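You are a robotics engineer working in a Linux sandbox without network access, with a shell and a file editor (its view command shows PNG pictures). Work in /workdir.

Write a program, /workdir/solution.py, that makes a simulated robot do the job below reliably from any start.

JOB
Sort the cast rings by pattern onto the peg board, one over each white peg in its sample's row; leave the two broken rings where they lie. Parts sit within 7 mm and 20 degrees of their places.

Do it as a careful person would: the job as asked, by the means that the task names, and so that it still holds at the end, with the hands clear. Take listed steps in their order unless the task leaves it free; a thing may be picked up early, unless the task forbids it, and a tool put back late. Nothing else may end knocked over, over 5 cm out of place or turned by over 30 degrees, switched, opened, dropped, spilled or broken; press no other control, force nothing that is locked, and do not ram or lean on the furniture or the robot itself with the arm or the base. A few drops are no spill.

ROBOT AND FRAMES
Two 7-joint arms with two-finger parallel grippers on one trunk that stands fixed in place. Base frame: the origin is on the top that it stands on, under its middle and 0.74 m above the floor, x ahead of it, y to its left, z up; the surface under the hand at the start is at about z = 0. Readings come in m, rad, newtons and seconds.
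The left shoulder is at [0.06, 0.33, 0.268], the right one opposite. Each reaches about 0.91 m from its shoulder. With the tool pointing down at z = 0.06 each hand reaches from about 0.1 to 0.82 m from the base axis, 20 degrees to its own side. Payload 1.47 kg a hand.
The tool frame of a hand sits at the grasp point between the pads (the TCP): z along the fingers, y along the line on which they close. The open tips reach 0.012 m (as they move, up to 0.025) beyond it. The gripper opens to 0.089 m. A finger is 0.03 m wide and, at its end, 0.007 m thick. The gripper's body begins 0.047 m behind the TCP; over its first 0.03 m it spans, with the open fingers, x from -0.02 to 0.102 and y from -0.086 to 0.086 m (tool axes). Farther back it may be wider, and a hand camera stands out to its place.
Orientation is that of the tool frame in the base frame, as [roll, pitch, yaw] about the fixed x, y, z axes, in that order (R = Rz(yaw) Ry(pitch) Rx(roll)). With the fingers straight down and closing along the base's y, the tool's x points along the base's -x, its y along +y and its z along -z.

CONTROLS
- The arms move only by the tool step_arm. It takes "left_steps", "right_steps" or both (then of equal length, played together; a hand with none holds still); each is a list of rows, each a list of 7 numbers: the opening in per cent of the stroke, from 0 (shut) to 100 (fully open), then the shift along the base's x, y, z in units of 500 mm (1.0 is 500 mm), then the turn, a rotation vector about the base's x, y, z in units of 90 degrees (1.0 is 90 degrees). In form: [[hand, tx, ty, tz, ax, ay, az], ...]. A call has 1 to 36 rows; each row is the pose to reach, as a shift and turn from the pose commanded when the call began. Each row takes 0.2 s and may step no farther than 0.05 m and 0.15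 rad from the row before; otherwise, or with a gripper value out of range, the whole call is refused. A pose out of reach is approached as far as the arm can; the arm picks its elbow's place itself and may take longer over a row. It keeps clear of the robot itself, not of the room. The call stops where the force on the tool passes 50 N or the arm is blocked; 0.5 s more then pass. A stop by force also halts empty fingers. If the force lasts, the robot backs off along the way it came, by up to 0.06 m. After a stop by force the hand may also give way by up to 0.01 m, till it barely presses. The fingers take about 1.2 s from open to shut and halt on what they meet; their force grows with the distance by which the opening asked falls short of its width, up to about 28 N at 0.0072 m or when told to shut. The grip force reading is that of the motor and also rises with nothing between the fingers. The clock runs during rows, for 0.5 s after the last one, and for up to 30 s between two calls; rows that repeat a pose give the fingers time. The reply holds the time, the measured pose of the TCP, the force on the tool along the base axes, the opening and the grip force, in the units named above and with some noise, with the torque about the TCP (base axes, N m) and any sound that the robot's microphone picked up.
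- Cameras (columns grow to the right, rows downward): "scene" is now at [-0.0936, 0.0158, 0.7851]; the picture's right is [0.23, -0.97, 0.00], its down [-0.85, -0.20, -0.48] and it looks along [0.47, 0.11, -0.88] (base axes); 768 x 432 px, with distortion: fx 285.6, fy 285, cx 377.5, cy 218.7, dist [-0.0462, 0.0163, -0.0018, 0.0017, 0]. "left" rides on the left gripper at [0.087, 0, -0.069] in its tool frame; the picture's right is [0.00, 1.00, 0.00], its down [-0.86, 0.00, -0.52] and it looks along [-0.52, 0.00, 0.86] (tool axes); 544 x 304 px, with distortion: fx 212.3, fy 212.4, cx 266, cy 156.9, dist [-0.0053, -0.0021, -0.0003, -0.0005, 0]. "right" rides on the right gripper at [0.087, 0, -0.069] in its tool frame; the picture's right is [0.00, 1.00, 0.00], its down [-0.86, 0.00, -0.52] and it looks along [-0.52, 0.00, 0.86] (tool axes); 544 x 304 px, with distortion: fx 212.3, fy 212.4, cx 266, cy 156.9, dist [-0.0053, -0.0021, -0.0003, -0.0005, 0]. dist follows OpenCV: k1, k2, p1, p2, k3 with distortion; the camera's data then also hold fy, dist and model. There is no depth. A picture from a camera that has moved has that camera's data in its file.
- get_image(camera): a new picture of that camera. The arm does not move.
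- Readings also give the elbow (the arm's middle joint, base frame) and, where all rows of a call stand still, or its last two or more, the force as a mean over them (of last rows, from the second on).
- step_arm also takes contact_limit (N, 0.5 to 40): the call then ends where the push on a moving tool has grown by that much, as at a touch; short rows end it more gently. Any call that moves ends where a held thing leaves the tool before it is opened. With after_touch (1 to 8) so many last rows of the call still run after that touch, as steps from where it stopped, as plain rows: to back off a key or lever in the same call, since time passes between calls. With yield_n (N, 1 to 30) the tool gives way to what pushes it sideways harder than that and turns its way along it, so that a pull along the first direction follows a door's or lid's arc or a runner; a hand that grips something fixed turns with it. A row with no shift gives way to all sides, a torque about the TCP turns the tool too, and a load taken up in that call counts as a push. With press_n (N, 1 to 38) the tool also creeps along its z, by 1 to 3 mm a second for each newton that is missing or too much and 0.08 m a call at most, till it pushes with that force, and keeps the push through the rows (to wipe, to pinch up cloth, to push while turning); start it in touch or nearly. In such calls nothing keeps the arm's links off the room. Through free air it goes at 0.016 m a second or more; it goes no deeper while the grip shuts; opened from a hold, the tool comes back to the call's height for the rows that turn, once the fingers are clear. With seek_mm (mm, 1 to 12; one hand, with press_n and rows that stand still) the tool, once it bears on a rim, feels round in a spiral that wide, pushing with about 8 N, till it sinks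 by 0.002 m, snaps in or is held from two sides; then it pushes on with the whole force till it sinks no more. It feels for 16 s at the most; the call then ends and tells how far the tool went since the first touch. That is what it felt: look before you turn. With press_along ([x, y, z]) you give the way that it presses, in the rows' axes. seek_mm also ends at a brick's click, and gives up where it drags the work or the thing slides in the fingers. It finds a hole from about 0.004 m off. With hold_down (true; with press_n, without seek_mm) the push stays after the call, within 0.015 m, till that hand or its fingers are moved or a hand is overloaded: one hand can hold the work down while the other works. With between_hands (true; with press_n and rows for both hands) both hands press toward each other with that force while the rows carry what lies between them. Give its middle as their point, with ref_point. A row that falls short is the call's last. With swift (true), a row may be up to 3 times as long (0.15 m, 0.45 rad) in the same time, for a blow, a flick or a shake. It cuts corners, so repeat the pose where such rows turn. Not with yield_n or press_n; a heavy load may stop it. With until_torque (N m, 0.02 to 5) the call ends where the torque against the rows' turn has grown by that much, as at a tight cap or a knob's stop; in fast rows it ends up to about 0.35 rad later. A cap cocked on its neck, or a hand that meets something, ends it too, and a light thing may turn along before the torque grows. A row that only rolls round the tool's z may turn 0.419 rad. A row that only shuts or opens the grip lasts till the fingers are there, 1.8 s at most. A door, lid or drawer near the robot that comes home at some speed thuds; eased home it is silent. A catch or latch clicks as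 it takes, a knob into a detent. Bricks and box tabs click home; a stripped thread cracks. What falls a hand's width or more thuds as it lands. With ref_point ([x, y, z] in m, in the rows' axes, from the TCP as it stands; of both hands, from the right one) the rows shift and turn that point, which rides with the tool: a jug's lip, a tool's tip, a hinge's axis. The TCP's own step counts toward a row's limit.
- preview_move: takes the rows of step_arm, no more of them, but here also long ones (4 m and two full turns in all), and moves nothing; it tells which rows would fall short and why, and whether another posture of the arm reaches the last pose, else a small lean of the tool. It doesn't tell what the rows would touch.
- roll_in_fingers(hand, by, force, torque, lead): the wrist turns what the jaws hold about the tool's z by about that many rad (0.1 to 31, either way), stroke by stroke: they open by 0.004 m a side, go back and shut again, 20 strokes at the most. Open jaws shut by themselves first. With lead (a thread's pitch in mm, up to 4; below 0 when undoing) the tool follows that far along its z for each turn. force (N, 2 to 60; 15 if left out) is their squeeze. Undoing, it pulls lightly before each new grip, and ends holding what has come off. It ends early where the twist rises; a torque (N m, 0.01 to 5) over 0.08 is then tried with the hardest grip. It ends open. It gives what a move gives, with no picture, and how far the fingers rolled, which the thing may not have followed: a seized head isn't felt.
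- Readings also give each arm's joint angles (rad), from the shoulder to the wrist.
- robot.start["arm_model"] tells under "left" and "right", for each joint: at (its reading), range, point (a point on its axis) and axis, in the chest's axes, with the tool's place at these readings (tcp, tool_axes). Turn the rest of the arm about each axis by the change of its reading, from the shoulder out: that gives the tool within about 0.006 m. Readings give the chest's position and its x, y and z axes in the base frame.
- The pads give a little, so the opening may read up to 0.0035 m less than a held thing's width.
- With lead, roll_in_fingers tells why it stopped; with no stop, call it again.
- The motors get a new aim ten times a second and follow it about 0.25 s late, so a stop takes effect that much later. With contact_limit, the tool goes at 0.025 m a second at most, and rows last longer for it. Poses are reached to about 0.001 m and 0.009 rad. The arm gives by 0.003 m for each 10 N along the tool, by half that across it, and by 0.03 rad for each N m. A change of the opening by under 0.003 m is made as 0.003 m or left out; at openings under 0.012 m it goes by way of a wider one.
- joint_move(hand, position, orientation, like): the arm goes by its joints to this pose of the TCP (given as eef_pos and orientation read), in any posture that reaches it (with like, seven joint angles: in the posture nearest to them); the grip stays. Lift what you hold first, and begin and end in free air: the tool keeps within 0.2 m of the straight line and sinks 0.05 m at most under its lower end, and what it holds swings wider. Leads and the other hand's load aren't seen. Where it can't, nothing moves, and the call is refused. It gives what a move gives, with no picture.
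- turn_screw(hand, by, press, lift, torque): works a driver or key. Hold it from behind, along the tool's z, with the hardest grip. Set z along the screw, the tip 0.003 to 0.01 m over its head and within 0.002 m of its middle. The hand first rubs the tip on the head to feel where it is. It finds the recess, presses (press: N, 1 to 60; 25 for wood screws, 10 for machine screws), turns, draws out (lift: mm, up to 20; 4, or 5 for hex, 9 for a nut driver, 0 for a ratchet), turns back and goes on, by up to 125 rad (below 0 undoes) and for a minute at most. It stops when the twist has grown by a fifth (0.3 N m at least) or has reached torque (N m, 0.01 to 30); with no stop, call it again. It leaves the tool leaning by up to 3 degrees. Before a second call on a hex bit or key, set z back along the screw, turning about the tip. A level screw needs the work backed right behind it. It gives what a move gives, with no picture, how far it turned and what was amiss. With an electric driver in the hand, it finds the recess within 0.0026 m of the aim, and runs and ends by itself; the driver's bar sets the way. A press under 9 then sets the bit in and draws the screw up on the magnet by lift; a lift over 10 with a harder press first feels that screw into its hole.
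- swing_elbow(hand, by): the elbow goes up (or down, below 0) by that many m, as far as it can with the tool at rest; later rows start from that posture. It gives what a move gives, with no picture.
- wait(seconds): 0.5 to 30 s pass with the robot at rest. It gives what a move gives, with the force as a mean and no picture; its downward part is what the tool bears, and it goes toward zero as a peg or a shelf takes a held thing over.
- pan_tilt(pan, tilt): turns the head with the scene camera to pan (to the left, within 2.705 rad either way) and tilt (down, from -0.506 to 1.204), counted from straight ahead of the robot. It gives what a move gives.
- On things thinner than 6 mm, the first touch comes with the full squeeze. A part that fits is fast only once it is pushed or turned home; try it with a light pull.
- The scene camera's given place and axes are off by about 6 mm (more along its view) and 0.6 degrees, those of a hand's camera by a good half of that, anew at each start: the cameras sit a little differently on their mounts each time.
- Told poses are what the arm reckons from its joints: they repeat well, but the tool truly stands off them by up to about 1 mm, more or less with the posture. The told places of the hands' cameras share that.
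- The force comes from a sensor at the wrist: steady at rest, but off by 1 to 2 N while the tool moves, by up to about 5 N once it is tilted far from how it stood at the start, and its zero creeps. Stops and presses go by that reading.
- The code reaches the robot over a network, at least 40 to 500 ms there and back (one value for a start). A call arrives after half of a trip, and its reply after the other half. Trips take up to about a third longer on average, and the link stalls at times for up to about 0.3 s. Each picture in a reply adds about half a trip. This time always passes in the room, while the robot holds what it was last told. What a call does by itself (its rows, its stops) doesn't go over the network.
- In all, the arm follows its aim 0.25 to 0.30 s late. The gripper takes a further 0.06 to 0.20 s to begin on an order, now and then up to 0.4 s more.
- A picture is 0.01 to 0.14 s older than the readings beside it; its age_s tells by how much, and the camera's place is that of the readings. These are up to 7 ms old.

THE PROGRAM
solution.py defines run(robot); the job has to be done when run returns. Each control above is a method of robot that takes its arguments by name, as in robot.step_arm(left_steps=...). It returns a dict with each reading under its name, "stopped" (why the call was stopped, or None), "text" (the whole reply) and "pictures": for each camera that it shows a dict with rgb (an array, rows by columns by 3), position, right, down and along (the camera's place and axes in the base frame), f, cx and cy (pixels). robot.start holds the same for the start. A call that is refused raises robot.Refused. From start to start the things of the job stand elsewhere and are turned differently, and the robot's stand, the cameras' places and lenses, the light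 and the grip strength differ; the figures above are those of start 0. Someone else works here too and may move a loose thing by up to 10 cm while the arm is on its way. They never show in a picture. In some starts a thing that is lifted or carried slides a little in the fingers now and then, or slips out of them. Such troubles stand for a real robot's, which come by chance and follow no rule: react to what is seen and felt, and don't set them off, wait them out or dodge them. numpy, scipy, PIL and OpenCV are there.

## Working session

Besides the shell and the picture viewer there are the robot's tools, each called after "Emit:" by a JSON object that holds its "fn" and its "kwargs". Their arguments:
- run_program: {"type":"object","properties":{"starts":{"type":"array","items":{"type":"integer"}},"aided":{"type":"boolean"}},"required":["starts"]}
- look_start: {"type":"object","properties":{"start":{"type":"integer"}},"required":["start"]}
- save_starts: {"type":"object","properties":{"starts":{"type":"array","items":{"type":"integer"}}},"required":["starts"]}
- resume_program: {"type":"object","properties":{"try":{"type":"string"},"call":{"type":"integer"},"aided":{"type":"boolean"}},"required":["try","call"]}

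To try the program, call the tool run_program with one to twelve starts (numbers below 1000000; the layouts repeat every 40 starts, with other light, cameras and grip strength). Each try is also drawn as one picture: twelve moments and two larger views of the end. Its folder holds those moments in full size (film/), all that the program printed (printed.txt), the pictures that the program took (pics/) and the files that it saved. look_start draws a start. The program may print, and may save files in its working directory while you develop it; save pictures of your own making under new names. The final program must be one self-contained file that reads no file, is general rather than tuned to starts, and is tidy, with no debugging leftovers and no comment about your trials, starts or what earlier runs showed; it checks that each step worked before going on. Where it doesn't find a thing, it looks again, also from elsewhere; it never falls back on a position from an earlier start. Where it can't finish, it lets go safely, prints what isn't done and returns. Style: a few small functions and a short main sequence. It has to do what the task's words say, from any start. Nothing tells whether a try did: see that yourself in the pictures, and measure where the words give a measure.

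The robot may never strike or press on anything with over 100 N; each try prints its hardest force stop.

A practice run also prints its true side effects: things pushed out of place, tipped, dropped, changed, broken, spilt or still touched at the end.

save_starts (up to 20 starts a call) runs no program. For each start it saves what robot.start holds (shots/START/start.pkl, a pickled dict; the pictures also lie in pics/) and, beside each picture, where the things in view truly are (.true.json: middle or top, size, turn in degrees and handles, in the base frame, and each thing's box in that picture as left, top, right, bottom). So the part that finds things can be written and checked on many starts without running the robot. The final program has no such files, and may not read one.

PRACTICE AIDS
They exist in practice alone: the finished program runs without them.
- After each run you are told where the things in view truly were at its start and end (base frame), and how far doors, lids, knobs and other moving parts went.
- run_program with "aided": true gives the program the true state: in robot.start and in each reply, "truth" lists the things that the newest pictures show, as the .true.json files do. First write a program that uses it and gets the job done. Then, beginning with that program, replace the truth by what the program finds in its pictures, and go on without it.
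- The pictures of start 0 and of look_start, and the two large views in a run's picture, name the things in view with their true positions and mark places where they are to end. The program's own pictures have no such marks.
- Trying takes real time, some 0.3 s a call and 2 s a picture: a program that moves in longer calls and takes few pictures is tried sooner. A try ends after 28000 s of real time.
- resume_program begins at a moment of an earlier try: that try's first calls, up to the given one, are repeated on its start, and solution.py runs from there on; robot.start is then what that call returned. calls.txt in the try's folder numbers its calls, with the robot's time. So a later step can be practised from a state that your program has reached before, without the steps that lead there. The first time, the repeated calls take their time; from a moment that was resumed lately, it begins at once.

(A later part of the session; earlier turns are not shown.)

```bash
cd /workdir && cat src/50_world.py src/60_job.py
```

```text
# ---------------------------------------------------------------- the workplace

class World:
    """What is known of the room, the board and the rings, and the two arms that work there."""

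    def __init__(self, robot):
        self.robot = robot
        self.room = self.board = self.bare_board = self.scene_error = None
        self.rings, self.setbacks = [], []
        self.arms = [Arm(robot, side, self) for side in ("left", "right")]

    def gaps(self, points, arm, ring=None):
        """Distance from each point to all but this arm: at work on a ring, or else well above rings and pegs."""
        low, high = (0, BOARD_TOP) if ring else (0.02, BOARD_TOP + PEG_HEIGHT + 0.005)
        beside = self.board.outside(points) - (0.002 if ring else 0.008)
        gaps = np.min([self.room.gaps(points), points[..., 2] - low, np.maximum(beside, points[..., 2] - high)], 0)
        other = self.other(arm)
        middles, radii = other.spheres(other.rest_posture[None])
        spheres = [np.column_stack([middles[0], radii + 0.02])] + [beads(*rod) for rod in MAST]
        spheres += [np.linspace((*a.base[:2], 0.057, 0.0855), (*a.base[:2], 0.2, 0.0855), 8) for a in self.arms]
        if ring:
            margin = -0.001 if ring.place[2] else 0.001  # the hand's spheres are wider than its fingers
            spheres += [(*peg, PEG_RADIUS + margin) for peg in self.board.at(np.vstack([*PEGS, SAMPLES]), 0.011)]
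            spheres += [(*near.place + 0.007 * UP, RING_RADIUS) for near in self.rings if near is not ring and not near.peg]
        spheres = np.vstack(spheres)
        return np.minimum(gaps, (cdist(points.reshape(-1, 3), spheres[:, :3]) - spheres[:, 3]).min(1).reshape(gaps.shape))

    def other(self, arm):
        return self.arms[arm is self.arms[0]]

    def arms_for(self, place):
        return sorted(self.arms, key=lambda arm: np.linalg.norm(arm.base - place))


def vantages(world, place, distance, sides, avoid):
    """Arms and tool poses that show a place from above, one for each side (a tangent), the handiest first."""
    scales = (1, 1.25, 0.6 if distance > 0.2 else 1.6)
    stances = (0, -0.2), (-0.3, -0.2), (-0.3, -0.5), (0.3, -0.2), (0.5, -0.15)      # lean, and tangent from the fingers
    heading, scale, lean, slant = np.array([(h, scale, *stance) for h in np.arange(0, 6.2, np.pi / 8)
                                            for scale in scales for stance in stances]).T
    rotations = pointing(heading, lean)
    for arm in world.arms_for(place):
        cost, poses = 4 * np.abs(np.log(scale)) + 2 * np.abs(lean) + np.abs(lean - slant - 0.2), []
        if avoid is not None:
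            cost += 2 * np.cos(heading - avoid) ** 2
        for side in sides:
            sight = (rotations @ (0, side, 1) + rotations[..., 0] * slant[:, None]) * (distance * scale[:, None])
            poses.append(place - sight - rotations @ CAMERA)
            postures, good = arm.feasible(poses[-1], rotations)
            good &= world.gaps(place - sight * np.linspace(0.3, 1, 8)[:, None, None], arm).min(0) > 0.008
            cost += np.where(good, 0.2 * np.abs(postures - arm.posture).max(1), np.inf)
        for best in np.argsort(cost)[:min(4, np.isfinite(cost).sum())]:
            yield arm, [(positions[best], rotations[best]) for positions in poses]


def look_at(world, place, distance, sides=(0.0,), avoid=None):
    """Pictures of a place from about this distance; none where no camera gets there."""
    for arm, poses in vantages(world, place, distance, sides, avoid):
        with contextlib.suppress(NoWay):
            return [arm.look(pose) for pose in poses]
    return []


def sight_board(world):
    """Bring the arms to rest, out of the view, and find the board roughly; also gives the scene picture."""
    for arm in world.arms:
        if world.room:
            arm.travel(*arm.rest)
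        else:
            arm.grip(OPEN)
            arm.swing(arm.rest_posture, arm.rest)
    for pan in (0.0, 0.3, -0.3):
        world.robot.pan_tilt(pan=pan, tilt=1.1)
        view = View(world.robot.get_image(camera="scene")["pictures"]["scene"], hand=False)
        board = spot_board(view)
        if board:
            return board, view
    raise Trouble("the board is not in sight")


def board_views(arm):
    """Pictures of the pegs from several sides."""
    board, views = arm.world.board, {}
    for heading, offset in itertools.product((np.pi, arm.mirror * np.pi / 2, 0), (0.06, -0.06)):
        with contextlib.suppress(NoWay):
            views[heading, offset] = arm.look((board.at((-0.02, offset), 0.13), pointing(board.pose[2] + heading)))
    return views


def prepare(world):
    """Find the board, map the room and calibrate the hand cameras on the pegs."""
    rough, scene = sight_board(world)
    scenes = [View(world.robot.start["pictures"]["scene"], hand=False), scene]
    world.board, world.room = rough, Room(scenes, rough)
    poses = []
    for arm in world.arms:
        arm.bare_views = board_views(arm)
        world.board, arm.mount = fit_board(arm.bare_views.values(), world.board, arm.mount, calibrate=True)
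        poses.append(world.board.pose)
    world.board = world.bare_board = Board(np.mean(poses, 0))
    for arm, pose in zip(world.arms, poses):
        arm.offset = pose - world.board.pose
    world.scene_error = rough.pose - world.board.pose
    print("DBG scene error", world.scene_error)
    for view in scenes:
        view.place -= world.scene_error * (1, 1, 0)
    world.room = Room(scenes, world.board)


def refind_board(world):
    """Measure the board anew and take the rings on its pegs along; gives the arm that looked, and its pictures."""
    before, least = world.board, 0.006
    world.board = Board(sight_board(world)[0].pose - world.scene_error)
    print("DBG scene board", world.board.pose)
    arm = world.arms_for(world.board.at((0, 0)))[0]
    views = board_views(arm)
    with contextlib.suppress(Trouble):
        world.board, least = Board(fit_board(views.values(), world.board, arm.mount, calibrate=False)[0].pose - arm.offset), 0.0015
    if np.abs(world.board.at(PEGS) - before.at(PEGS)).max() < least:
        world.board = before
    for ring in world.rings:
        if ring.peg:
            ring.place, ring.head = world.board.at(PEGS[ring.peg]), world.board.pose[2] + np.pi
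    return arm, views


def note_stray(world, place):
    """Aim at a ring among the pegs so that the fingers have most room; rings still in their way have to come off."""
    board, seated = world.board, [ring for ring in world.rings if ring.peg]
    heads, shifts = lattice(board.pose[2] + np.radians(np.arange(0, 180, 15)), np.arange(-12, 13) / 1000, 0).reshape(-1, 3).T[:2]
    aims = place * (1, 1, 0) + BOARD_TOP * UP + turn(heads)[..., 0] * shifts[:, None]

    def finger_gaps(spots):
        local = np.abs((board.at(np.reshape(spots, (-1, 2))) - aims[:, None]) @ turn(heads))[..., :2]
        return np.linalg.norm(np.maximum(np.abs(local - (0, 0.02)) - (0.015, 0.009), 0), axis=2)

    room = np.minimum(finger_gaps(PEGS).min(1) - PEG_RADIUS, finger_gaps(SAMPLES).min(1) - RING_RADIUS)
    in_way = finger_gaps([PEGS[ring.peg] for ring in seated]) < RING_RADIUS
    best = np.argmax(np.minimum(room, 0.002) - 0.05 * np.abs(shifts) - 0.0003 * in_way.sum(1))
    print("DBG stray", place, aims[best], np.degrees(heads[best]), shifts[best], room[best], in_way[best].sum())
    for ring in itertools.compress(seated, in_way[best]):
        ring.peg = None
    world.rings.append(Ring(aims[best], heads[best], STRAY))


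def identify(world, ring):
    """Compare a ring with each pattern from close by; if none fits, it stands on its edge or it is no ring."""
    views, avoid, score, first = [], None, 0, ring.place
    for _ in range(2):
        close_up = functools.partial(look_at, world, ring.place + 0.006 * UP, 0.115, avoid=avoid)
        views += close_up((-0.37, 0.37)) or close_up((0.0,)) or close_up((0.6,)) or close_up((-0.6,))
        if not views:
            break
        ring.fits = {kind: match(views, kind, ring.place) for kind in SHAPES}
        ring.kind, second = sorted(SHAPES, key=lambda kind: -ring.fits[kind][0])[:2]
        score, pose = ring.fits[ring.kind]
        print("DBG identify", ring.place, ring.kind, round(score, 2), second, round(score - ring.fits[second][0], 2), pose)
        ring.place, ring.head = pose[:3], pose[3]
        if score > 0.82 and score - ring.fits[second][0] > 0.05:
            break
        avoid = np.arctan2(views[0].axes[1, 1], views[0].axes[1, 0])
    for view in views:
        world.room.add(view)
    if score >= 0.7:
        return
    specks = [speck for view in views for speck in find_specks(view, world.board, 0.011) if np.linalg.norm(speck - first) < 0.02]
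    print("DBG specks", specks)
    if len(specks) >= 2 and world.setbacks:
        ring.kind, ring.fits, ring.place = STRAY, None, np.median(specks, 0)
    else:
        world.rings.remove(ring)


def allot(world):
    """Settle close calls between patterns by their numbers: five of each, and two broken rings."""
    loose, slots = [ring for ring in world.rings if ring.fits], list(KINDS) * 5 + ["broken"] * 2
    for ring in world.rings:
        if not ring.fits and ring.kind in slots:
            slots.remove(ring.kind)
    scores = np.array([[ring.fits[kind][0] for kind in slots] for ring in loose]).reshape(len(loose), len(slots))
    scores[scores < np.reshape([ring.fits[ring.kind][0] for ring in loose], (-1, 1)) - 0.06] = 0
    for i, j in zip(*linear_sum_assignment(-scores)):
        if scores[i, j]:
            if slots[j] != loose[i].kind: print("DBG allot", loose[i].place, loose[i].kind, slots[j])
            pose = loose[i].fits[slots[j]][1]
            loose[i].kind, loose[i].place, loose[i].head = slots[j], pose[:3], pose[3]


def sweep(world, origin, views):
    """These pictures and then new ones of the top, outwards from a place: first slanting ones, then steep ones."""
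    yield from views
    for reach in (1.2, 0.5):
        spots = lattice(np.arange(0.04, 0.72, 0.03), np.arange(-0.48, 0.52, 0.03), 0).reshape(-1, 3)
        spots = spots[np.argsort(np.linalg.norm(spots - origin, axis=1))]
        spots = spots[(world.board.outside(spots) > 0) & (world.gaps(spots + 0.08 * UP, world.arms[0]) > 0.01)]
        while True:
            for view in views:
                spots = spots[~view.covers(spots, reach)]
            if not len(spots):
                break
            views, spots = look_at(world, spots[0], 0.26), spots[1:]
            print("DBG sweep", reach, len(spots), len(world.rings))
            yield from views


def take_stock(world, origin, views):
    """Search until all whole rings are known, and tell what each new one is."""
    def identify_new():
        new = [ring for ring in world.rings if ring.kind is None]
        if new:
            world.room.measure()
        for ring in sorted(new, key=lambda ring: np.arctan2(ring.place[1], ring.place[0] - 0.3)):
            identify(world, ring)
        if new:
            world.room.measure()
            allot(world)

    for view in sweep(world, origin, views):
        world.room.add(view)
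        for place in find_specks(view, world.board):
            if all(np.linalg.norm((ring.place - place)[:2]) > 0.019 for ring in world.rings):
                world.rings.append(Ring(place))
        if len(world.rings) >= 22:
            identify_new()
            if sum(ring.kind in WHOLE for ring in world.rings) >= 20:
                return
    identify_new()


# ---------------------------------------------------------------- the job

def grasp_poses(place, headings, leans):
    """Tool poses with the fingertips at the surface beside a ring; a leaning hand brushes it with their lower corners."""
    rotations, side = pointing(headings, leans), np.sign(leans)
    corners = (rotations @ (np.multiply.outer(side, (0.015, 0, 0)) + TIP * UP)[..., None])[..., 0]
    beyond = side * 0.002 / np.tan(2 * np.abs(leans) + 1e-6)
    height = np.multiply.outer(np.where(side, -0.0007, 0.0003), UP)
    return place + pointing(headings)[..., 0] * beyond[..., None] + height - corners, rotations


def rise(place, rotations):
    """The shift from a grasp at this place back to the height for moving on; slanted if the hand leans."""
    return max(HOVER - place[2], 0.03) * (UP - rotations[..., 2] * (1.6, 1.6, 0))


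def peek(headings):
    """The shift from above a peg to where the camera sees both it and the held ring."""
    return turn(headings) @ (-0.025, 0.0215, 0)


def workable(arm, spot, headings, leans, ring, opening):
    """Postures on arriving above a spot, and whether the hand can go down to it from there."""
    positions, rotations = grasp_poses(spot.place, headings, leans)
    back = rise(spot.place, rotations)
    postures, good = arm.feasible(positions + back, rotations)
    if spot.peg and spot is not ring:
        postures, clear = arm.feasible(positions + back + peek(headings), rotations)
        good &= clear
    for part in (0, 0.3):
        good &= arm.feasible(positions + 0.003 * UP + part * back, rotations, ring, opening)[1]
    return postures, good


def setbacks(world, ring):
    """How often something went wrong with a ring lying at this place."""
    return sum(np.linalg.norm(place - ring.place) < 0.015 for place in world.setbacks)


def plans(world, ring, targets, awkward):
    """Ways (arm, turn from the head, lean, opening, target) to carry a ring to a target, the easiest first."""
    twists, leans = np.radians(np.arange(0, 360, 15)), 0.0
    if awkward:
        x, y, _ = ring.place - world.arms_for(ring.place)[0].base
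        twists = np.radians(np.arange(0, 360, 5)) + (0 if ring.place[2] else np.arctan2(y, x) - ring.head)
        leans = 0, 0.2, -0.2, 0.4, -0.4, 0.55, -0.55, -0.8
    twists, leans = (a.ravel() for a in np.meshgrid(twists, leans))
    askew = np.abs(np.sin(4 * twists)) + np.abs(np.sin(twists)) / 4 if ring.kind == "band" else 2 * np.abs(np.sin(twists))
    tried = setbacks(world, ring)
    costs = askew + 4 * np.abs(leans) + np.random.default_rng(tried).uniform(0, tried, len(twists))
    for opening, arm in itertools.product((OPEN, WIDE) if awkward and not ring.place[2] else (OPEN,), world.arms_for(ring.place)):
        above, good = workable(arm, ring, ring.head + twists, leans, ring, opening)
        ways = [way for way in np.argsort(costs) if good[way] and (awkward or askew[way] < 0.6)][:8]
        found = []
        for target in targets if ways else []:
            over, good = workable(arm, target, target.head + twists[ways], leans[ways], ring, LOOSE)
            efforts = costs[ways] + 0.1 * np.abs(over - above[ways]).max(1) + 3 * np.linalg.norm(target.place - ring.place)
            found += [(efforts[i], ways[i], over[i], target) for i in np.flatnonzero(good)]
        for _, way, end, target in sorted(found, key=lambda plan: plan[0])[:5]:
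            if arm.route(above[way], end):
                yield arm, twists[way], leans[way], opening, target


def free_pegs(world, ring):
    """The ring as it would sit on each free peg of its row, facing the robot like the samples."""
    row, board = KINDS.index(ring.kind), world.board
    seats = [Ring(board.at(PEGS[row, col]), board.pose[2] + np.pi, ring.kind, (row, col)) for col in range(5)]
    return [seat for seat in seats
            if all(np.linalg.norm(other.place - seat.place) > 0.03 for other in world.rings if other is not ring)]


def open_ground(world, ring):
    """The ring as it would lie at nearby places with room all round."""
    spots = lattice(np.arange(0.12, 0.5, 0.03), np.arange(-0.36, 0.37, 0.03), 0).reshape(-1, 3)
    roomy = (world.gaps(spots + 0.04 * UP, world.arms[0], ring) > 0.036) & (world.board.outside(spots) > 0.04)
    roomy &= cdist(spots, [arm.base for arm in world.arms]).min(1) > 0.24
    roomy &= np.linalg.norm(spots - ring.place, axis=1) > 0.04
    spots = spots[roomy][np.argsort(np.linalg.norm(spots[roomy] - ring.place, axis=1))]
    return [Ring(spot, ring.head + twist, ring.kind, moves=ring.moves + 1) for spot in spots[:12] for twist in (0, 0.7, -0.7)]


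def last_look(view, ring, lean):
    """See that a ring still lies at its place, and give the shift to where it shows best."""
    score, pose = climb(functools.partial(likeness, [view], ring.kind), ring.pose(), (0.0007, 0.0007, 0, 0))
    rim = rim_template(ring.kind)[0] @ turn(-ring.head) + ring.place
    bare = view.sample(view.green(), rim).mean()
    print("DBG last look", round(score, 2), (pose[:2] - ring.place[:2]) * 1000, round(bare, 2))
    if bare > 0.85 or lean <= 0 and score < 0.55:       # a lowered camera sees the ring nearly edge-on
        raise Trouble("the ring is no longer where it was")
    return (pose[:3] - ring.place) * (score > 0.85)


def take(arm, ring, twist, lean, opening):
    """Pick a ring up."""
    position, rotation = grasp_poses(ring.place, ring.head + twist, lean)
    back = rise(ring.place, rotation)
    view = arm.look((position + back, rotation))
    print("DBG take", arm.side, ring.kind, ring.place, round(np.degrees(twist)), lean, opening)
    arm.world.rings.remove(ring)
    if ring.kind != STRAY and not ring.place[2]:
        position += last_look(view, ring, lean)
    if opening != arm.opening:
        arm.grip(opening)
    arm.slide(position + 0.4 * back)
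    if arm.slide(position, touch=3) and arm.measured[2] > position[2] + 0.002:
        raise Trouble("something is under the fingers")
    arm.grip(SHUT)
    print("DBG width", arm.width)
    if not arm.holding() or ring.place[2] and abs(arm.width - 2 * PEG_RADIUS) < 0.0015:
        raise Trouble("the fingers missed the ring")
    arm.slide(position + back)
    if not arm.holding():
        raise Trouble("the ring slipped out")


def confirm_peg(arm, target, twist):
    """See from above it that a peg and its neighbours stand where they are expected."""
    position, rotation = grasp_poses(target.place, target.head + twist, 0.0)
    view = arm.look((position + rise(target.place, rotation) + peek(target.head + twist), rotation))
    marks, pegs = peg_marks(view, arm.world.board), arm.world.board.at(PEGS, 0.0085)
    nearest = sorted(marks, key=lambda peg: np.linalg.norm(pegs[peg] - target.place))[:3]
    shifts = [least_squares(lambda xy: view.project(pegs[peg] + (*xy, 0)) - marks[peg], np.zeros(2)).x for peg in nearest]
    print("DBG aim", target.peg, nearest, np.ravel(shifts) * 1000, "w", arm.width)
    if not shifts or np.linalg.norm(np.median(shifts, 0)) > 0.005:
        raise Trouble("the peg is not where it was")


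def lower(arm, position):
    """Take the held ring down; where it touches early, try a little to each side. Gives the height that is left."""
    for attempt, nudge in enumerate(((0, 0), (1, 0), (-1, 0), (0, 1), (0, -1), (0, 0))):
        goal = position + 0.0013 * np.append(nudge, 0)
        if attempt:
            arm.slide(np.append(goal[:2], arm.measured[2] + 0.004))
        if not arm.holding() or not arm.slide(goal, touch=3) or arm.measured[2] < position[2] + 0.004:
            break
    return arm.measured[2] - position[2]


def tip_over(arm, ring):
    """Push over a ring that stands on its edge between the open fingers."""
    arm.slide(arm.position + 0.013 * UP)
    arm.slide(arm.position + 0.026 * arm.rotation[:, 1], touch=3)
    ring.place = ring.place + 0.015 * arm.rotation[:, 1] * (1, 1, 0)


def put(arm, target, twist, lean):
    """Carry the held ring to its target, lower it, let go and rise."""
    place = target.place
    if target.peg:
        if arm.width < EDGE_ON:
            raise Trouble("the ring has turned in the fingers")
        confirm_peg(arm, target, twist)
        place = Board(arm.world.board.pose + arm.offset).at(PEGS[target.peg])
    position, rotation = grasp_poses(place, target.head + twist, lean)
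    back = rise(place, rotation)
    (arm.slide if target.peg else arm.travel)(position + back, rotation)
    left = lower(arm, position)
    print("DBG put", target.kind, (arm.measured - position) * 1000)
    if not arm.holding():
        raise Trouble("the ring slipped out")
    if left > 0.014:
        arm.slide(position + back)
        raise Trouble("the ring met something on its way down")
    on_edge = arm.width < EDGE_ON
    arm.grip(LOOSE)
    if on_edge:
        tip_over(arm, target)
    arm.slide(arm.position + back)
    arm.grip(OPEN)
    arm.world.rings.append(target)


def carry(world, ring, targets, awkward=False):
    """Move a ring to one of the targets and return that one; None if there is no way."""
    for arm, twist, lean, opening, target in plans(world, ring, targets, awkward):
        try:
            take(arm, ring, twist, lean, opening)
        except NoWay:
            continue
        try:
            put(arm, target, twist, lean)
        except Trouble:
            if arm.holding():
                put(arm, Ring(ring.place, ring.head), twist, lean)
            raise
        return target
    return None


def check_pegs(world, rings):
    """See that these rings sit on their pegs; forget those that do not."""
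    known = len(world.rings)
    while rings:
        views = look_at(world, rings[0].place + 0.006 * UP, 0.16)
        shown = [ring for ring in rings if ring is rings[0] or views and views[0].covers(ring.place[None], 0.42)[0]]
        for ring in shown if views else []:
            share = loop_share(views[0], ring.place + square(0.003, 0.001).reshape(-1, 3), ring.kind).max()
            print("DBG seated", ring.peg, round(share, 2))
            if share < 0.7:
                world.rings.remove(ring)
        rings = [ring for ring in rings if ring not in shown]
    if len(world.rings) < known:
        raise Trouble("a ring is not on its peg")


def sort_ring(world, ring):
    """Bring a ring to a peg of its row or, where it is awkward to take, first to open ground."""
    plain = ring.kind != STRAY and not ring.place[2] and setbacks(world, ring) < 2
    placed = plain and carry(world, ring, free_pegs(world, ring))
    if placed:
        return check_pegs(world, [placed])
    moved = carry(world, ring, open_ground(world, ring), awkward=True)
    if not moved:
        raise NoWay("no hand gets at the ring")
    identify(world, moved)
    if moved not in world.rings:
        raise Trouble("the ring is not where it was set down")
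    allot(world)


def withdraw(arm):
    """Set down whatever is still held, open the fingers and lift them clear."""
    if arm.holding():
        arm.slide(arm.position * (1, 1, 0) + TIP * UP, touch=3)
    if arm.opening != OPEN:
        arm.grip(OPEN)
    way, short = rise(np.zeros(3), arm.rotation), HOVER + TIP - arm.position[2]
    if short > 0.008:
        with contextlib.suppress(Trouble):
            arm.slide(arm.position + way * short / way[2])


def recover(world):
    """After a mishap: clear the hand, measure the board anew and look for what has gone astray."""
    busy = max(world.arms, key=lambda arm: np.linalg.norm(arm.position - arm.rest[0]))
    origin = busy.position * (1, 1, 0)
    withdraw(busy)
    arm, views = refind_board(world)
    world.rings = [ring for ring in world.rings if ring.peg or not ring.place[2]]
    for place in find_strays(views, arm.bare_views, world.board, world.bare_board, world.rings):
        note_stray(world, place)
    take_stock(world, origin, views.values())


def next_ring(world):
    """The loose ring to try next: those on the board first, then row by row, and those that gave trouble last."""
    bother = {ring: setbacks(world, ring) + max(ring.moves - 1, 0) for ring in world.rings if ring.kind in WHOLE and not ring.peg}
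    return min((ring for ring in bother if bother[ring] < 4), default=None,
               key=lambda ring: (not ring.place[2], bother[ring], WHOLE.index(ring.kind)))


def sort_all(world):
    """Find the rings, sort them one by one, and end with a look at all the pegs."""
    astray = 0                                          # mishaps since the place was last in order
    for _ in range(80):
        ring = None
        try:
            if world.scene_error is None:
                prepare(world)
                take_stock(world, world.board.at((0, 0)), [view for arm in world.arms for view in arm.bare_views.values()])
            elif astray:
                recover(world)
            ring = next_ring(world)
            if ring is None:
                return check_pegs(world, [ring for ring in world.rings if ring.peg])
            astray = 0
            sort_ring(world, ring)
        except Trouble as trouble:
            if astray >= 3:
                raise
            print(f"Looking again: {trouble}.")
            world.setbacks += [ring.place] if ring else []
            astray += not (ring in world.rings and isinstance(trouble, NoWay))


def run(robot):
    np.set_printoptions(precision=4, suppress=True, linewidth=200) # DBG
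    world = World(robot)
    try:
        sort_all(world)
    except (Trouble, robot.Refused) as trouble:
        print(f"Stopped: {trouble}.")
    for arm in world.arms if world.room else []:
        with contextlib.suppress(Trouble):
            withdraw(arm)
            arm.travel(*arm.rest)
    for kind in KINDS:
        done = sum(ring.kind == kind and ring.peg is not None for ring in world.rings)
        print(f"{kind}: {done} of 5 rings on their pegs" + ("" if done == 5 else " - not done"))
```

```bash
cd /workdir && cat dev/rec.sh dev/drop.py dev/prelude.py; ls runs | tail -8; bash dev/rec.sh runs/029_start51 | cut -c1-190 | head -230
```

```text
awk '/^DROP/{p=1} /DBG seated/{p=0} p' $1/debug.txt | grep -v "walls\|scene board\|DBG board\|last look\|posture off\|DBG aim\|dropped on\|DBG stop\|DBG put" | awk '/sweep/{n++; next} {if(n)print "  sweeps",n; n=0; print}' | sed 's/^DBG //; s/  */ /g' | cut -c1-${2:-75} | awk '!(/^(Looking|stray)/ && s[$0]++)'
_confirm = confirm_peg
_rng = np.random.default_rng(int(_t.time())); _n = [0]
def confirm_peg(arm, target, twist):
    _n[0] += 1
    if _n[0] % 3 == 2 and _n[0] < 24:
        position, rotation = grasp_poses(target.place, target.head + twist, 0.0)
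        goal = position + rise(target.place, rotation) + peek(target.head + twist)
        q = arm.solve(goal[None], rotation[None])[0][0]
        way = arm.route(arm.posture, q)
        if way and len(way) == 1:
            k = _rng.uniform(0.3, 0.95); mid = arm.posture + (q - arm.posture) * k
            arm.swing(mid)
            d = (goal - arm.position) * (1, 1, 0); d *= 0.02 / np.linalg.norm(d)
            arm.opening = LOOSE
            print("DROP", target.kind, arm.position)
            arm.slide(arm.position + d); arm.grip(SHUT)
            raise Trouble("dropped on purpose")
    _confirm(arm, target, twist)

import builtins, time as _t
_log = []
def print(*a):
    line = " ".join(str(x) for x in a)
    with open("debug.txt", "a") as f: f.write(line + "\n")
    if not line.startswith("DBG"): builtins.print(line[:200])
027_start48
027_start52
027_start59
028_start50
028_start52
029_start50
029_start51
029_start57
DROP band [0.3841 0.0435 0.0948]
stray [0.387 0.0419 0.02 ] [0.3948 0.0341 0.014 ] 135.0281958877122 -0.011 
take left stray [0.3948 0.0341 0.014 ] 180 0.0 40
width 0.0245
identify [0.33 0.18 0. ] band 0.97 signet 0.16 [0.3234 0.1851 0. 3.5706]
take left band [0.3994 0.2635 0. ] 0 0.0 40
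width 0.0229
DROP band [ 0.4175 -0.1219 0.097 ]
stray [ 0.4171 -0.1311 0.02 ] [ 0.4251 -0.1311 0.014 ] 0.028195887712208278
take right band [ 0.4011 -0.1031 0.014 ] 135 0.0 40
width 0.0229
identify [ 0.48 -0.3 0. ] band 0.95 signet 0.13 [ 0.48 -0.2987 0. 2.4005]
take right stray [ 0.4251 -0.1311 0.014 ] 180 0.0 40
width 0.0229
identify [ 0.45 -0.33 0. ] band 0.96 signet 0.16 [ 0.445 -0.3246 0. 2.766 ]
take left band [0.3234 0.1851 0. ] 0 0.0 40
width 0.0229
DROP band [ 0.4382 -0.2781 0.0723]
stray [0.251 0.0298 0.02 ] [0.251 0.0298 0.014 ] 165.0281958877122 0.0 -0.0
take left stray [0.251 0.0298 0.014 ] 180 0.0 40
width 0.0245
Looking again: the ring met something on its way down.
 sweeps 10
identify [ 0.4347 -0.274 0. ] band 0.96 signet 0.13 [ 0.4359 -0.2691 0. 8.9
take right band [ 0.4359 -0.2691 0. ] -316 0.0 100
width 0.0229
identify [ 0.48 -0.3 0. ] band 0.95 signet 0.12 [ 0.4785 -0.3018 0. 2.7449]
take right band [ 0.4785 -0.3018 0. ] 315 0.0 40
width 0.0232
DROP signet [ 0.3681 -0.2091 0.0737]
stray [ 0.3701 -0.2003 0.02 ] [ 0.3691 -0.2003 0.014 ] -1.478124158331628 -
take right band [ 0.3933 -0.1929 0.014 ] 180 0.0 40
width 0.0229
identify [ 0.42 -0.3 0. ] band 0.95 signet 0.11 [ 0.4219 -0.3008 0. 3.105 ]
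take right stray [ 0.3691 -0.2003 0.014 ] 0 0.0 40
width 0.0229
identify [ 0.45 -0.33 0. ] signet 0.9 band 0.21 [ 0.4514 -0.3303 0. 2.2452]
take right signet [ 0.5284 -0.3549 0. ] 180 0.0 40
width 0.0223
DROP signet [ 0.411 -0.2721 0.0728]
 sweeps 74
take left ribbed [0.3171 0.138 0. ] 180 0.0 40
width 0.0223
DROP ribbed [ 0.3461 -0.224 0.0726]
 sweeps 83
identify [ 0.3355 -0.2265 0. ] broken 0.37 ribbed 0.09 [ 0.3393 -0.2286 0. 
identify [ 0.3393 -0.2286 0. ] oval 0.29 broken 0.0 [ 0.3368 -0.2341 0. 1.8
specks [array([ 0.3373, -0.226 , 0. ])]
take left ribbed [0.4253 0.1838 0. ] 345 0.0 40
width 0.0229
DROP oval [0.2773 0.0377 0.0726]
stray [0.2732 0.0382 0.02 ] [0.2689 0.0359 0.014 ] 28.52187584166837 -0.005
 sweeps 31
identify [ 0.3409 -0.2279 0. ] broken 0.37 ribbed 0.06 [ 0.3382 -0.2289 0. 
identify [ 0.3382 -0.2289 0. ] oval 0.3 broken 0.04 [ 0.3375 -0.2329 0. 1.7
specks [array([ 0.3375, -0.2251, 0. ])]
identify [0.2364 0.0881 0. ] broken 0.39 oval 0.14 [0.2417 0.0857 0. 4.6553
identify [0.2417 0.0857 0. ] broken 0.39 ribbed 0.06 [0.2406 0.0815 0. 1.48
specks []
 sweeps 50
identify [ 0.3366 -0.2261 0. ] broken 0.36 oval 0.04 [ 0.3361 -0.2209 0. -0
identify [ 0.3361 -0.2209 0. ] broken 0.34 ribbed 0.1 [ 0.3332 -0.2213 0. 0
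specks [array([ 0.3367, -0.2254, 0. ])]
take left stray [0.2689 0.0359 0.014 ] 0 0.0 40
width 0.0248
stray [0.2711 0.044 0.02 ] [0.2699 0.0549 0.014 ] 96.23056974989386 0.011 0
 sweeps 73
identify [ 0.3372 -0.2245 0. ] broken 0.32 oval 0.02 [ 0.3401 -0.2301 0. 1.
identify [ 0.3401 -0.2301 0. ] oval 0.34 broken 0.01 [ 0.3399 -0.2311 0. 1.
specks [array([ 0.3389, -0.2254, 0. ]), array([ 0.3386, -0.2257, 0. ]), arr
take left stray [0.2699 0.0549 0.014 ] 180 0.0 40
width 0.0267
identify [0.27 0.15 0. ] broken 0.34 signet 0.07 [0.2631 0.1571 0. 2.4543]
identify [0.2631 0.1571 0. ] broken 0.34 signet 0.02 [0.2637 0.1588 0. 2.45
specks [array([0.2811, 0.1375, 0. ]), array([0.282 , 0.1359, 0. ]), array([
take right oval [ 0.4024 -0.2512 0. ] 345 0.0 40
Looking again: something is under the fingers.
 sweeps 82
identify [ 0.3992 -0.2552 0. ] oval 0.95 broken 0.28 [ 0.4024 -0.2514 0. 3.
take right oval [ 0.3628 -0.369 0. ] 180 0.0 40
width 0.0239
DROP band [ 0.4097 -0.2286 0.0724]
 sweeps 82
identify [ 0.404 -0.2159 0. ] band 0.93 signet 0.15 [ 0.4045 -0.2178 0. 9.3
take right band [ 0.4045 -0.2178 0. ] -435 0.2 40
width 0.0239
identify [ 0.36 -0.27 0. ] band 0.95 signet 0.15 [ 0.3619 -0.2769 0. 9.4877
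take right band [ 0.3619 -0.2769 0. ] 180 0.0 40
width 0.0229
```

```bash
cd /workdir && grep -n "DBG board\|^DROP\|Looking\|DBG stop\|DBG take\|swing stop\|DBG put" runs/029_start51/debug.txt | cut -c1-170 | sed -n 1,130p; ls runs/029_start51 runs/029_start51/film
```

```text
4:DBG board [ 0.3291 -0.1036 -0.0006] mount [ 3.9519  3.1595 -3.9857  1.1969  0.0095 -0.8119] misfit 0.15288739167343124 [10, 10, 12, 15, 15]
5:DBG board [ 0.3291 -0.1027  0.0016] mount [  2.6853  -1.7784  -4.7388 -11.1096  -4.6355  -6.5844] misfit 0.22614316286014002 [10, 10, 8, 12, 15, 15]
41:DBG take left band [0.3309 0.2435 0.    ] 0 0.0 40
45:DBG stop stopped in row 12 (left hand): the force on the tool changed by as much as was asked; the  [ 0.4016 -0.018   0.0398] 0.0229
46:DBG put band [ 0.4062 -0.3865  0.5   ]
48:DBG take left band [0.2316 0.2639 0.    ] -136 -0.4 40
50:DBG stop stopped in row 8 (left hand): the force on the tool changed by as much as was asked; the c [0.2314 0.2656 0.0289] 0.036
52:DBG stop stopped in row 19 (left hand): the force on the tool changed by as much as was asked; the  [0.2703 0.2112 0.0296] 0.0229
53:DBG put band [ 1.3341 -0.6713  1.4322]
55:DBG take left band [0.2906 0.2649 0.    ] 135 0.0 40
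58:DROP band [0.3841 0.0435 0.0948]
59:Looking again: dropped on purpose.
61:DBG board [ 0.3291 -0.1028  0.0015] mount [] misfit 0.23357253087793595 [10, 10, 8, 12, 15, 15]
63:DBG take left stray [0.3948 0.0341 0.014 ] 180 0.0 40
65:DBG put stray [ 0.3 -0.3  0.5]
67:DBG take left band [0.3994 0.2635 0.    ] 0 0.0 40
71:DBG stop stopped in row 12 (left hand): the force on the tool changed by as much as was asked; the  [ 0.4012 -0.0606  0.0398] 0.0229
72:DBG put band [0.0333 0.0135 0.5   ]
74:DBG take left band [0.4449 0.3143 0.    ] 0 0.0 40
78:DBG stop stopped in row 12 (left hand): the force on the tool changed by as much as was asked; the  [ 0.4012 -0.1036  0.0399] 0.0229
79:DBG put band [0.0605 0.0135 0.6   ]
81:DBG take left band [0.2704 0.2094 0.    ] 0 0.0 40
84:DROP band [ 0.4175 -0.1219  0.097 ]
85:Looking again: dropped on purpose.
87:DBG board [ 0.3282 -0.1022  0.0084] mount [] misfit 0.22197830676458352 [10, 10, 8, 12, 15, 15]
89:DBG take right band [ 0.4011 -0.1031  0.014 ] 135 0.0 40
91:DBG put band [-0.2 -0.1  0.3]
93:DBG take right stray [ 0.4251 -0.1311  0.014 ] 180 0.0 40
96:DBG stop stopped in row 16 (right hand): the force on the tool changed by as much as was asked; the [ 0.4508 -0.3295  0.0256] 0.0229
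97:DBG put stray [0.8 0.5 0.3]
99:DBG take left band [0.3234 0.1851 0.    ] 0 0.0 40
103:DBG stop stopped in row 12 (left hand): the force on the tool changed by as much as was asked; the  [ 0.401  -0.1033  0.0409] 0.0229
104:DBG put band [-0.1395  0.3135  1.6   ]
106:DBG take right band [ 0.48   -0.2987  0.    ] 135 0.0 40
111:DBG stop stopped in row 12 (right hand): the force on the tool changed by as much as was asked; the [ 0.4015 -0.1887  0.0397] 0.0232
112:DBG put band [ 0.2888 -0.0991  0.4   ]
115:DBG take right band [ 0.445  -0.3246  0.    ] 315 0.0 40
118:DROP band [ 0.4382 -0.2781  0.0723]
119:Looking again: dropped on purpose.
121:DBG board [ 0.3282 -0.1021  0.0088] mount [] misfit 0.21180490392096374 [10, 10, 8, 12, 15, 15]
123:DBG take left stray [0.251  0.0298 0.014 ] 180 0.0 40
125:DBG stop stopped in row 8 (left hand): the force on the tool changed by as much as was asked; the c [0.1803 0.0303 0.0556] 0.0245
126:DBG stop stopped in row 4 (left hand): the force on the tool changed by as much as was asked; the c [0.1799 0.0306 0.0529] 0.0245
127:DBG stop stopped in row 4 (left hand): the force on the tool changed by as much as was asked; the c [0.1797 0.0303 0.0512] 0.0245
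128:DBG stop stopped in row 4 (left hand): the force on the tool changed by as much as was asked; the c [0.1797 0.0306 0.0494] 0.0245
129:DBG stop stopped in row 3 (left hand): the force on the tool changed by as much as was asked; the c [0.1795 0.0301 0.0499] 0.0245
130:DBG stop stopped in row 3 (left hand): the force on the tool changed by as much as was asked; the c [0.1798 0.0296 0.051 ] 0.0245
131:DBG put stray [-0.2 -0.4 25.7]
132:DBG stop stopped in row 3 (left hand): the force on the tool changed by as much as was asked; the c [0.25   0.0319 0.0699] 0.0239
133:DBG stop stopped in row 4 (left hand): the force on the tool changed by as much as was asked; the c [0.2524 0.0293 0.0665] 0.0239
134:DBG stop stopped in row 7 (left hand): the force on the tool changed by as much as was asked; the c [0.2497 0.0293 0.0549] 0.0239
135:DBG stop stopped in row 6 (left hand): the force on the tool changed by as much as was asked; the c [0.2514 0.0314 0.0469] 0.0245
136:DBG stop stopped in row 3 (left hand): the force on the tool changed by as much as was asked; the c [0.2505 0.0285 0.0481] 0.0245
137:DBG stop stopped in row 4 (left hand): the force on the tool changed by as much as was asked; the c [0.2514 0.0294 0.046 ] 0.0245
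138:DBG put None [ 0.3595 -0.4189  6.7   ]
139:Looking again: the ring met something on its way down.
141:DBG board [ 0.3235 -0.1047 -0.0247] mount [] misfit 0.2656447537695499 [10, 10, 8, 12, 15, 15]
156:DBG take right band [ 0.4359 -0.2691  0.    ] -316 0.0 100
159:DBG stop stopped in row 16 (right hand): the force on the tool changed by as much as was asked; the [ 0.4796 -0.3005  0.0279] 0.0229
160:DBG put band [-0.4 -0.5  2.6]
163:DBG take right band [ 0.4785 -0.3018  0.    ] 315 0.0 40
168:DBG stop stopped in row 12 (right hand): the force on the tool changed by as much as was asked; the [ 0.3945 -0.1491  0.0396] 0.0232
169:DBG put band [0.0481 0.3386 0.3   ]
172:DBG take left signet [0.2414 0.1352 0.    ] 180 0.0 40
176:DBG stop stopped in row 12 (left hand): the force on the tool changed by as much as was asked; the  [ 0.35   -0.0199  0.0398] 0.0223
177:DBG put signet [0.0917 0.3031 0.5   ]
179:DBG take right signet [ 0.2641 -0.377   0.    ] -182 -0.2 40
181:DBG stop stopped in row 7 (right hand): the force on the tool changed by as much as was asked; the  [ 0.2596 -0.375   0.0271] 0.0353
183:DBG stop stopped in row 17 (right hand): the force on the tool changed by as much as was asked; the [ 0.4157 -0.3576  0.0278] 0.0223
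184:DBG put signet [0.1188 0.0521 1.0183]
186:DBG take right signet [ 0.4295 -0.299   0.    ] 180 0.0 40
189:DROP signet [ 0.3681 -0.2091  0.0737]
190:Looking again: dropped on purpose.
192:DBG board [ 0.3236 -0.1048 -0.0251] mount [] misfit 0.2966183726984539 [10, 10, 8, 12, 15, 15]
194:DBG take right band [ 0.3933 -0.1929  0.014 ] 180 0.0 40
197:DBG stop stopped in row 16 (right hand): the force on the tool changed by as much as was asked; the [ 0.4203 -0.3     0.0252] 0.0229
198:DBG put band [ 0.3 -0.  -0.1]
200:DBG take right stray [ 0.3691 -0.2003  0.014 ] 0 0.0 40
202:DBG stop stopped in row 16 (right hand): the force on the tool changed by as much as was asked; the [ 0.4501 -0.3289  0.0251] 0.0229
203:DBG put stray [ 0.1  1.1 -0.2]
205:DBG take right signet [ 0.5284 -0.3549  0.    ] 180 0.0 40
209:DBG put signet [0.0943 0.0413 0.3   ]
211:DBG take right signet [0.178  0.1162 0.    ] 180 0.0 40
215:DBG put signet [ 0.3117 -0.0195  0.3   ]
217:DBG take right signet [ 0.4196 -0.3599  0.    ] 0 0.0 40
220:DROP signet [ 0.411  -0.2721  0.0728]
221:Looking again: dropped on purpose.
223:DBG board [ 0.3234 -0.1047 -0.0234] mount [] misfit 0.2384142304308412 [10, 10, 8, 12, 15, 15]
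298:DBG take left ribbed [0.3171 0.138  0.    ] 180 0.0 40
303:DBG stop stopped in row 10 (left hand): the force on the tool changed by as much as was asked; the  [ 0.3028 -0.0188  0.0511] 0.0223
304:DBG stop stopped in row 3 (left hand): the force on the tool changed by as much as was asked; the c [ 0.3025 -0.0192  0.0522] 0.0223
305:DBG stop stopped in row 3 (left hand): the force on the tool changed by as much as was asked; the c [ 0.3013 -0.0187  0.0536] 0.0223
306:DBG stop stopped in row 5 (left hand): the force on the tool changed by as much as was asked; the c [ 0.302  -0.018   0.0519] 0.0223
307:DBG stop stopped in row 3 (left hand): the force on the tool changed by as much as was asked; the c [ 0.3013 -0.0201  0.0548] 0.0223
308:DBG stop stopped in row 5 (left hand): the force on the tool changed by as much as was asked; the c [ 0.3024 -0.0181  0.0506] 0.0223
309:DBG put ribbed [ 0.4743  0.811  11.3   ]
311:DBG take right ribbed [ 0.3523 -0.2573  0.    ] 180 0.0 40
315:DBG stop stopped in row 12 (right hand): the force on the tool changed by as much as was asked; the [ 0.2974 -0.19    0.0399] 0.0223
316:DBG put ribbed [-0.0203  0.057   0.6   ]
318:DBG take right ribbed [ 0.2723 -0.3282  0.    ] -178 0.2 40
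320:DBG stop stopped in row 7 (right hand): the force on the tool changed by as much as was asked; the  [ 0.2678 -0.3295  0.0272] 0.0353
322:DBG stop stopped in row 17 (right hand): the force on the tool changed by as much as was asked; the [ 0.2955 -0.3615  0.0278] 0.0223
323:DBG put ribbed [ 0.3223 -0.1645  1.0183]
325:DBG take right ribbed [ 0.3718 -0.3204  0.    ] 180 0.0 40
328:DROP ribbed [ 0.3461 -0.224   0.0726]
329:Looking again: dropped on purpose.
331:DBG board [ 0.3234 -0.1047 -0.0231] mount [] misfit 0.2897582626706878 [8, 8, 8, 12, 15, 15]
422:DBG take left ribbed [0.4253 0.1838 0.    ] 345 0.0 40
426:DBG stop stopped in row 12 (left hand): the force on the tool changed by as much as was asked; the  [ 0.3008 -0.0622  0.0398] 0.0229
427:DBG put ribbed [ 0.0318 -0.3046  0.5   ]
429:DBG take right ribbed [ 0.3    -0.3608  0.    ] 180 0.0 40
433:DBG stop stopped in row 12 (right hand): the force on the tool changed by as much as was asked; the [ 0.2984 -0.1469  0.0391] 0.0223
434:DBG put ribbed [-0.0811  0.1701 -0.2   ]
436:DBG take left oval [0.3682 0.1499 0.    ] 180 0.0 40
440:DROP oval [0.2773 0.0377 0.0726]
441:Looking again: dropped on purpose.
443:DBG board [ 0.3234 -0.1048 -0.023 ] mount [] misfit 0.45387519522871855 [7, 8, 8, 12, 15, 14]
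541:DBG take left stray [0.2689 0.0359 0.014 ] 0 0.0 40
543:DBG stop stopped in row 4 (left hand): the force on the tool changed by as much as was asked; the c [0.1795 0.0295 0.0687] 0.0245
544:DBG stop stopped in row 3 (left hand): the force on the tool changed by as much as was asked; the c [0.1813 0.0313 0.0705] 0.0245
545:DBG stop stopped in row 4 (left hand): the force on the tool changed by as much as was asked; the c [0.1785 0.0296 0.0698] 0.0245
546:DBG stop stopped in row 4 (left hand): the force on the tool changed by as much as was asked; the c [0.1795 0.0317 0.0684] 0.0245
547:DBG stop stopped in row 3 (left hand): the force on the tool changed by as much as was asked; the c [0.1787 0.0302 0.0684] 0.0245
548:DBG stop stopped in row 3 (left hand): the force on the tool changed by as much as was asked; the c [0.179  0.0309 0.0675] 0.0245
549:DBG put stray [-1.   0.9 42.2]
550:DBG stop stopped in row 10 (left hand): the force on the tool changed by as much as was asked; the  [0.2683 0.0364 0.0506] 0.0245
551:DBG stop stopped in row 4 (left hand): the force on the tool changed by as much as was asked; the c [0.2709 0.035  0.0509] 0.0245
552:DBG stop stopped in row 3 (left hand): the force on the tool changed by as much as was asked; the c [0.2674 0.0359 0.0508] 0.0245
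553:DBG stop stopped in row 3 (left hand): the force on the tool changed by as much as was asked; the c [0.2686 0.0374 0.0507] 0.0245
554:DBG stop stopped in row 4 (left hand): the force on the tool changed by as much as was asked; the c [0.2694 0.0341 0.0507] 0.0245
runs/029_start51:
calls.txt
debug.txt
film
film.png
pics
printed.txt
solution.py

runs/029_start51/film:
00_0s.png
01_129s.png
02_356s.png
03_835s.png
04_1227s.png
05_1788s.png
06_2554s.png
07_2988s.png
08_3519s.png
09_4429s.png
10_5030s.png
11_5896s.png
```

```bash
cd /workdir && bash dev/rec.sh runs/029_start57 110 | tail -50; head -c 1500 runs/029_start51/calls.txt
```

```text
stray [0.3312 0.0288 0.02 ] [0.3225 0.0311 0.014 ] 164.96804359031404 0.009 0.0024135723856456162 0
take left stray [0.3225 0.0311 0.014 ] 180 0.0 40
width 0.0231
identify [0.18 0.03 0. ] broken 0.34 signet 0.05 [0.1834 0.0313 0. 3.0758]
identify [0.1834 0.0313 0. ] broken 0.31 signet 0.03 [0.1836 0.028 0. 3.3156]
specks [array([0.196 , 0.0242, 0. ]), array([0.1967, 0.0286, 0. ]), array([0.1914, 0.0253, 0. ]), array([0.196
take left ribbed [ 0.2473 -0.2304 0. ] 180 0.0 40
width 0.0225
DROP ribbed [ 0.3358 -0.1117 0.0734]
stray [ 0.3261 -0.1012 0.02 ] [ 0.3358 -0.0986 0.014 ] 14.968043590314053 0.01 0.0031547091173632366 1
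take right signet [ 0.3532 -0.0952 0.014 ] 0 0.0 40
width 0.0225
identify [ 0.36 -0.21 0. ] signet 0.95 band 0.21 [ 0.36 -0.2098 0. 3.17 ]
take right stray [ 0.3358 -0.0986 0.014 ] 0 0.0 40
width 0.0235
identify [ 0.39 -0.24 0. ] ribbed 0.95 broken 0.22 [ 0.3816 -0.236 0. 3.539 ]
take right signet [ 0.36 -0.2098 0. ] 180 0.2 40
width 0.0225
identify [ 0.36 -0.27 0. ] signet 0.94 band 0.08 [ 0.3593 -0.2702 0. 3.1264]
take left ribbed [0.4437 0.1858 0. ] 180 0.0 40
width 0.0225
DROP oval [0.2618 0.0729 0.0723]
stray [0.2382 0.0538 0.02 ] [0.2276 0.051 0.014 ] 14.968043590314053 -0.011 0.002176209797441801 0
take left stray [0.2276 0.051 0.014 ] 0 0.0 40
width 0.016
identify [0.1839 0.0755 0. ] broken 0.36 signet 0.14 [0.1768 0.068 0. 4.2899]
identify [0.1768 0.068 0. ] broken 0.41 signet 0.21 [0.1787 0.064 0. 4.5461]
specks [array([0.188 , 0.0916, 0. ]), array([0.1885, 0.0904, 0. ]), array([0.1867, 0.0933, 0. ])]
take right oval [ 0.3657 -0.3142 0. ] 180 0.0 40
width 0.0239
DROP oval [ 0.1994 -0.0841 0.0781]
 sweeps 1
identify [ 0.2063 -0.0748 0. ] oval 0.95 ribbed 0.29 [ 0.2078 -0.0753 0. 3.945 ]
identify [ 0.2375 -0.158 0. ] broken 0.38 oval 0.08 [ 0.2369 -0.1578 0. 1.6533]
identify [ 0.2369 -0.1578 0. ] broken 0.38 ribbed 0.1 [ 0.239 -0.1517 0. 3.8416]
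specks [array([ 0.2437, -0.1582, 0. ])]
take left oval [0.3008 0.2394 0. ] 180 0.0 40
width 0.0239
DROP band [0.3991 0.1008 0.0852]
stray [0.3973 0.0947 0.02 ] [0.3947 0.1044 0.014 ] 104.96804359031405 0.01 0.002216115131513865 0
take left stray [0.3947 0.1044 0.014 ] 0 0.0 40
width 0.0235
identify [0.39 0.21 0. ] broken 0.28 band 0.0 [0.3878 0.2165 0. 3.1552]
identify [0.3878 0.2165 0. ] broken 0.34 band 0.05 [0.3917 0.2228 0. 1.839 ]
specks [array([0.3942, 0.1955, 0. ]), array([0.3953, 0.1992, 0. ]), array([0.3919, 0.1989, 0. ]), array([0.395
take left stray [0.3948 0.1982 0. ] -2 0.0 40
width 0.0235
identify [0.39 0.24 0. ] band 0.97 signet 0.16 [0.3921 0.2391 0. 2.7375]
take left band [0.3921 0.2391 0. ] 180 0.0 40
width 0.0229
1 1.8 s step_arm
2 8.1 s joint_move
3 10.2 s step_arm
4 16.2 s joint_move
5 17.6 s pan_tilt
6 17.9 s get_image
7 28.3 s joint_move
8 28.7 s get_image
9 30.4 s joint_move
10 30.9 s get_image
11 33.8 s joint_move
12 34.2 s get_image
13 37.3 s joint_move
14 37.6 s get_image
15 39.5 s joint_move
16 39.8 s get_image
17 44.5 s joint_move
18 50.5 s joint_move
19 50.9 s get_image
20 53.2 s joint_move
21 53.6 s get_image
22 57.8 s joint_move
23 58.2 s get_image
24 60.0 s joint_move
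25 60.3 s get_image
26 63.7 s joint_move
27 64.1 s get_image
28 66.6 s joint_move
29 66.9 s get_image
30 83.9 s joint_move
31 84.2 s get_image
32 87.5 s joint_move
33 87.9 s get_image
34 91.1 s joint_move
35 93.5 s joint_move
36 93.9 s get_image
37 97.3 s joint_move
38 101.0 s joint_move
39 101.4 s get_image
40 105.3 s joint_move
41 107.6 s joint_move
42 108.0 s get_image
43 114.5 s joint_move
44 118.1 s joint_move
45 118.4 s get_image
46 120.4 s joint_move
47 120.7 s get_image
48 126.5 s joint_move
49 126.9 s get_image
50 129.3 s joint_move
51 129.7 s get_image
52 133.3 s joint_move
53 133.6 s get_image
54 135.5 s joint_move
55 135.9 s get_image
56 144.8 s joint_move
57 145.2 s get_image
58 146.9 s joint_move
59 147.3 s get_image
60 151.8 s joint_move
61 152.1 s get_image
62 153.7 s joint_move
63 154.1 s get_image
64 157.5 s joint_move
65 160.0 s joint_move
66 160.3 s get_image
67 162.0 s joint_move
68 162.3 s get_image
69 166.2 s joint_move
70 166.6 s get_image
71 169.0 s joint_move
72 169.3 s get_image
7
```

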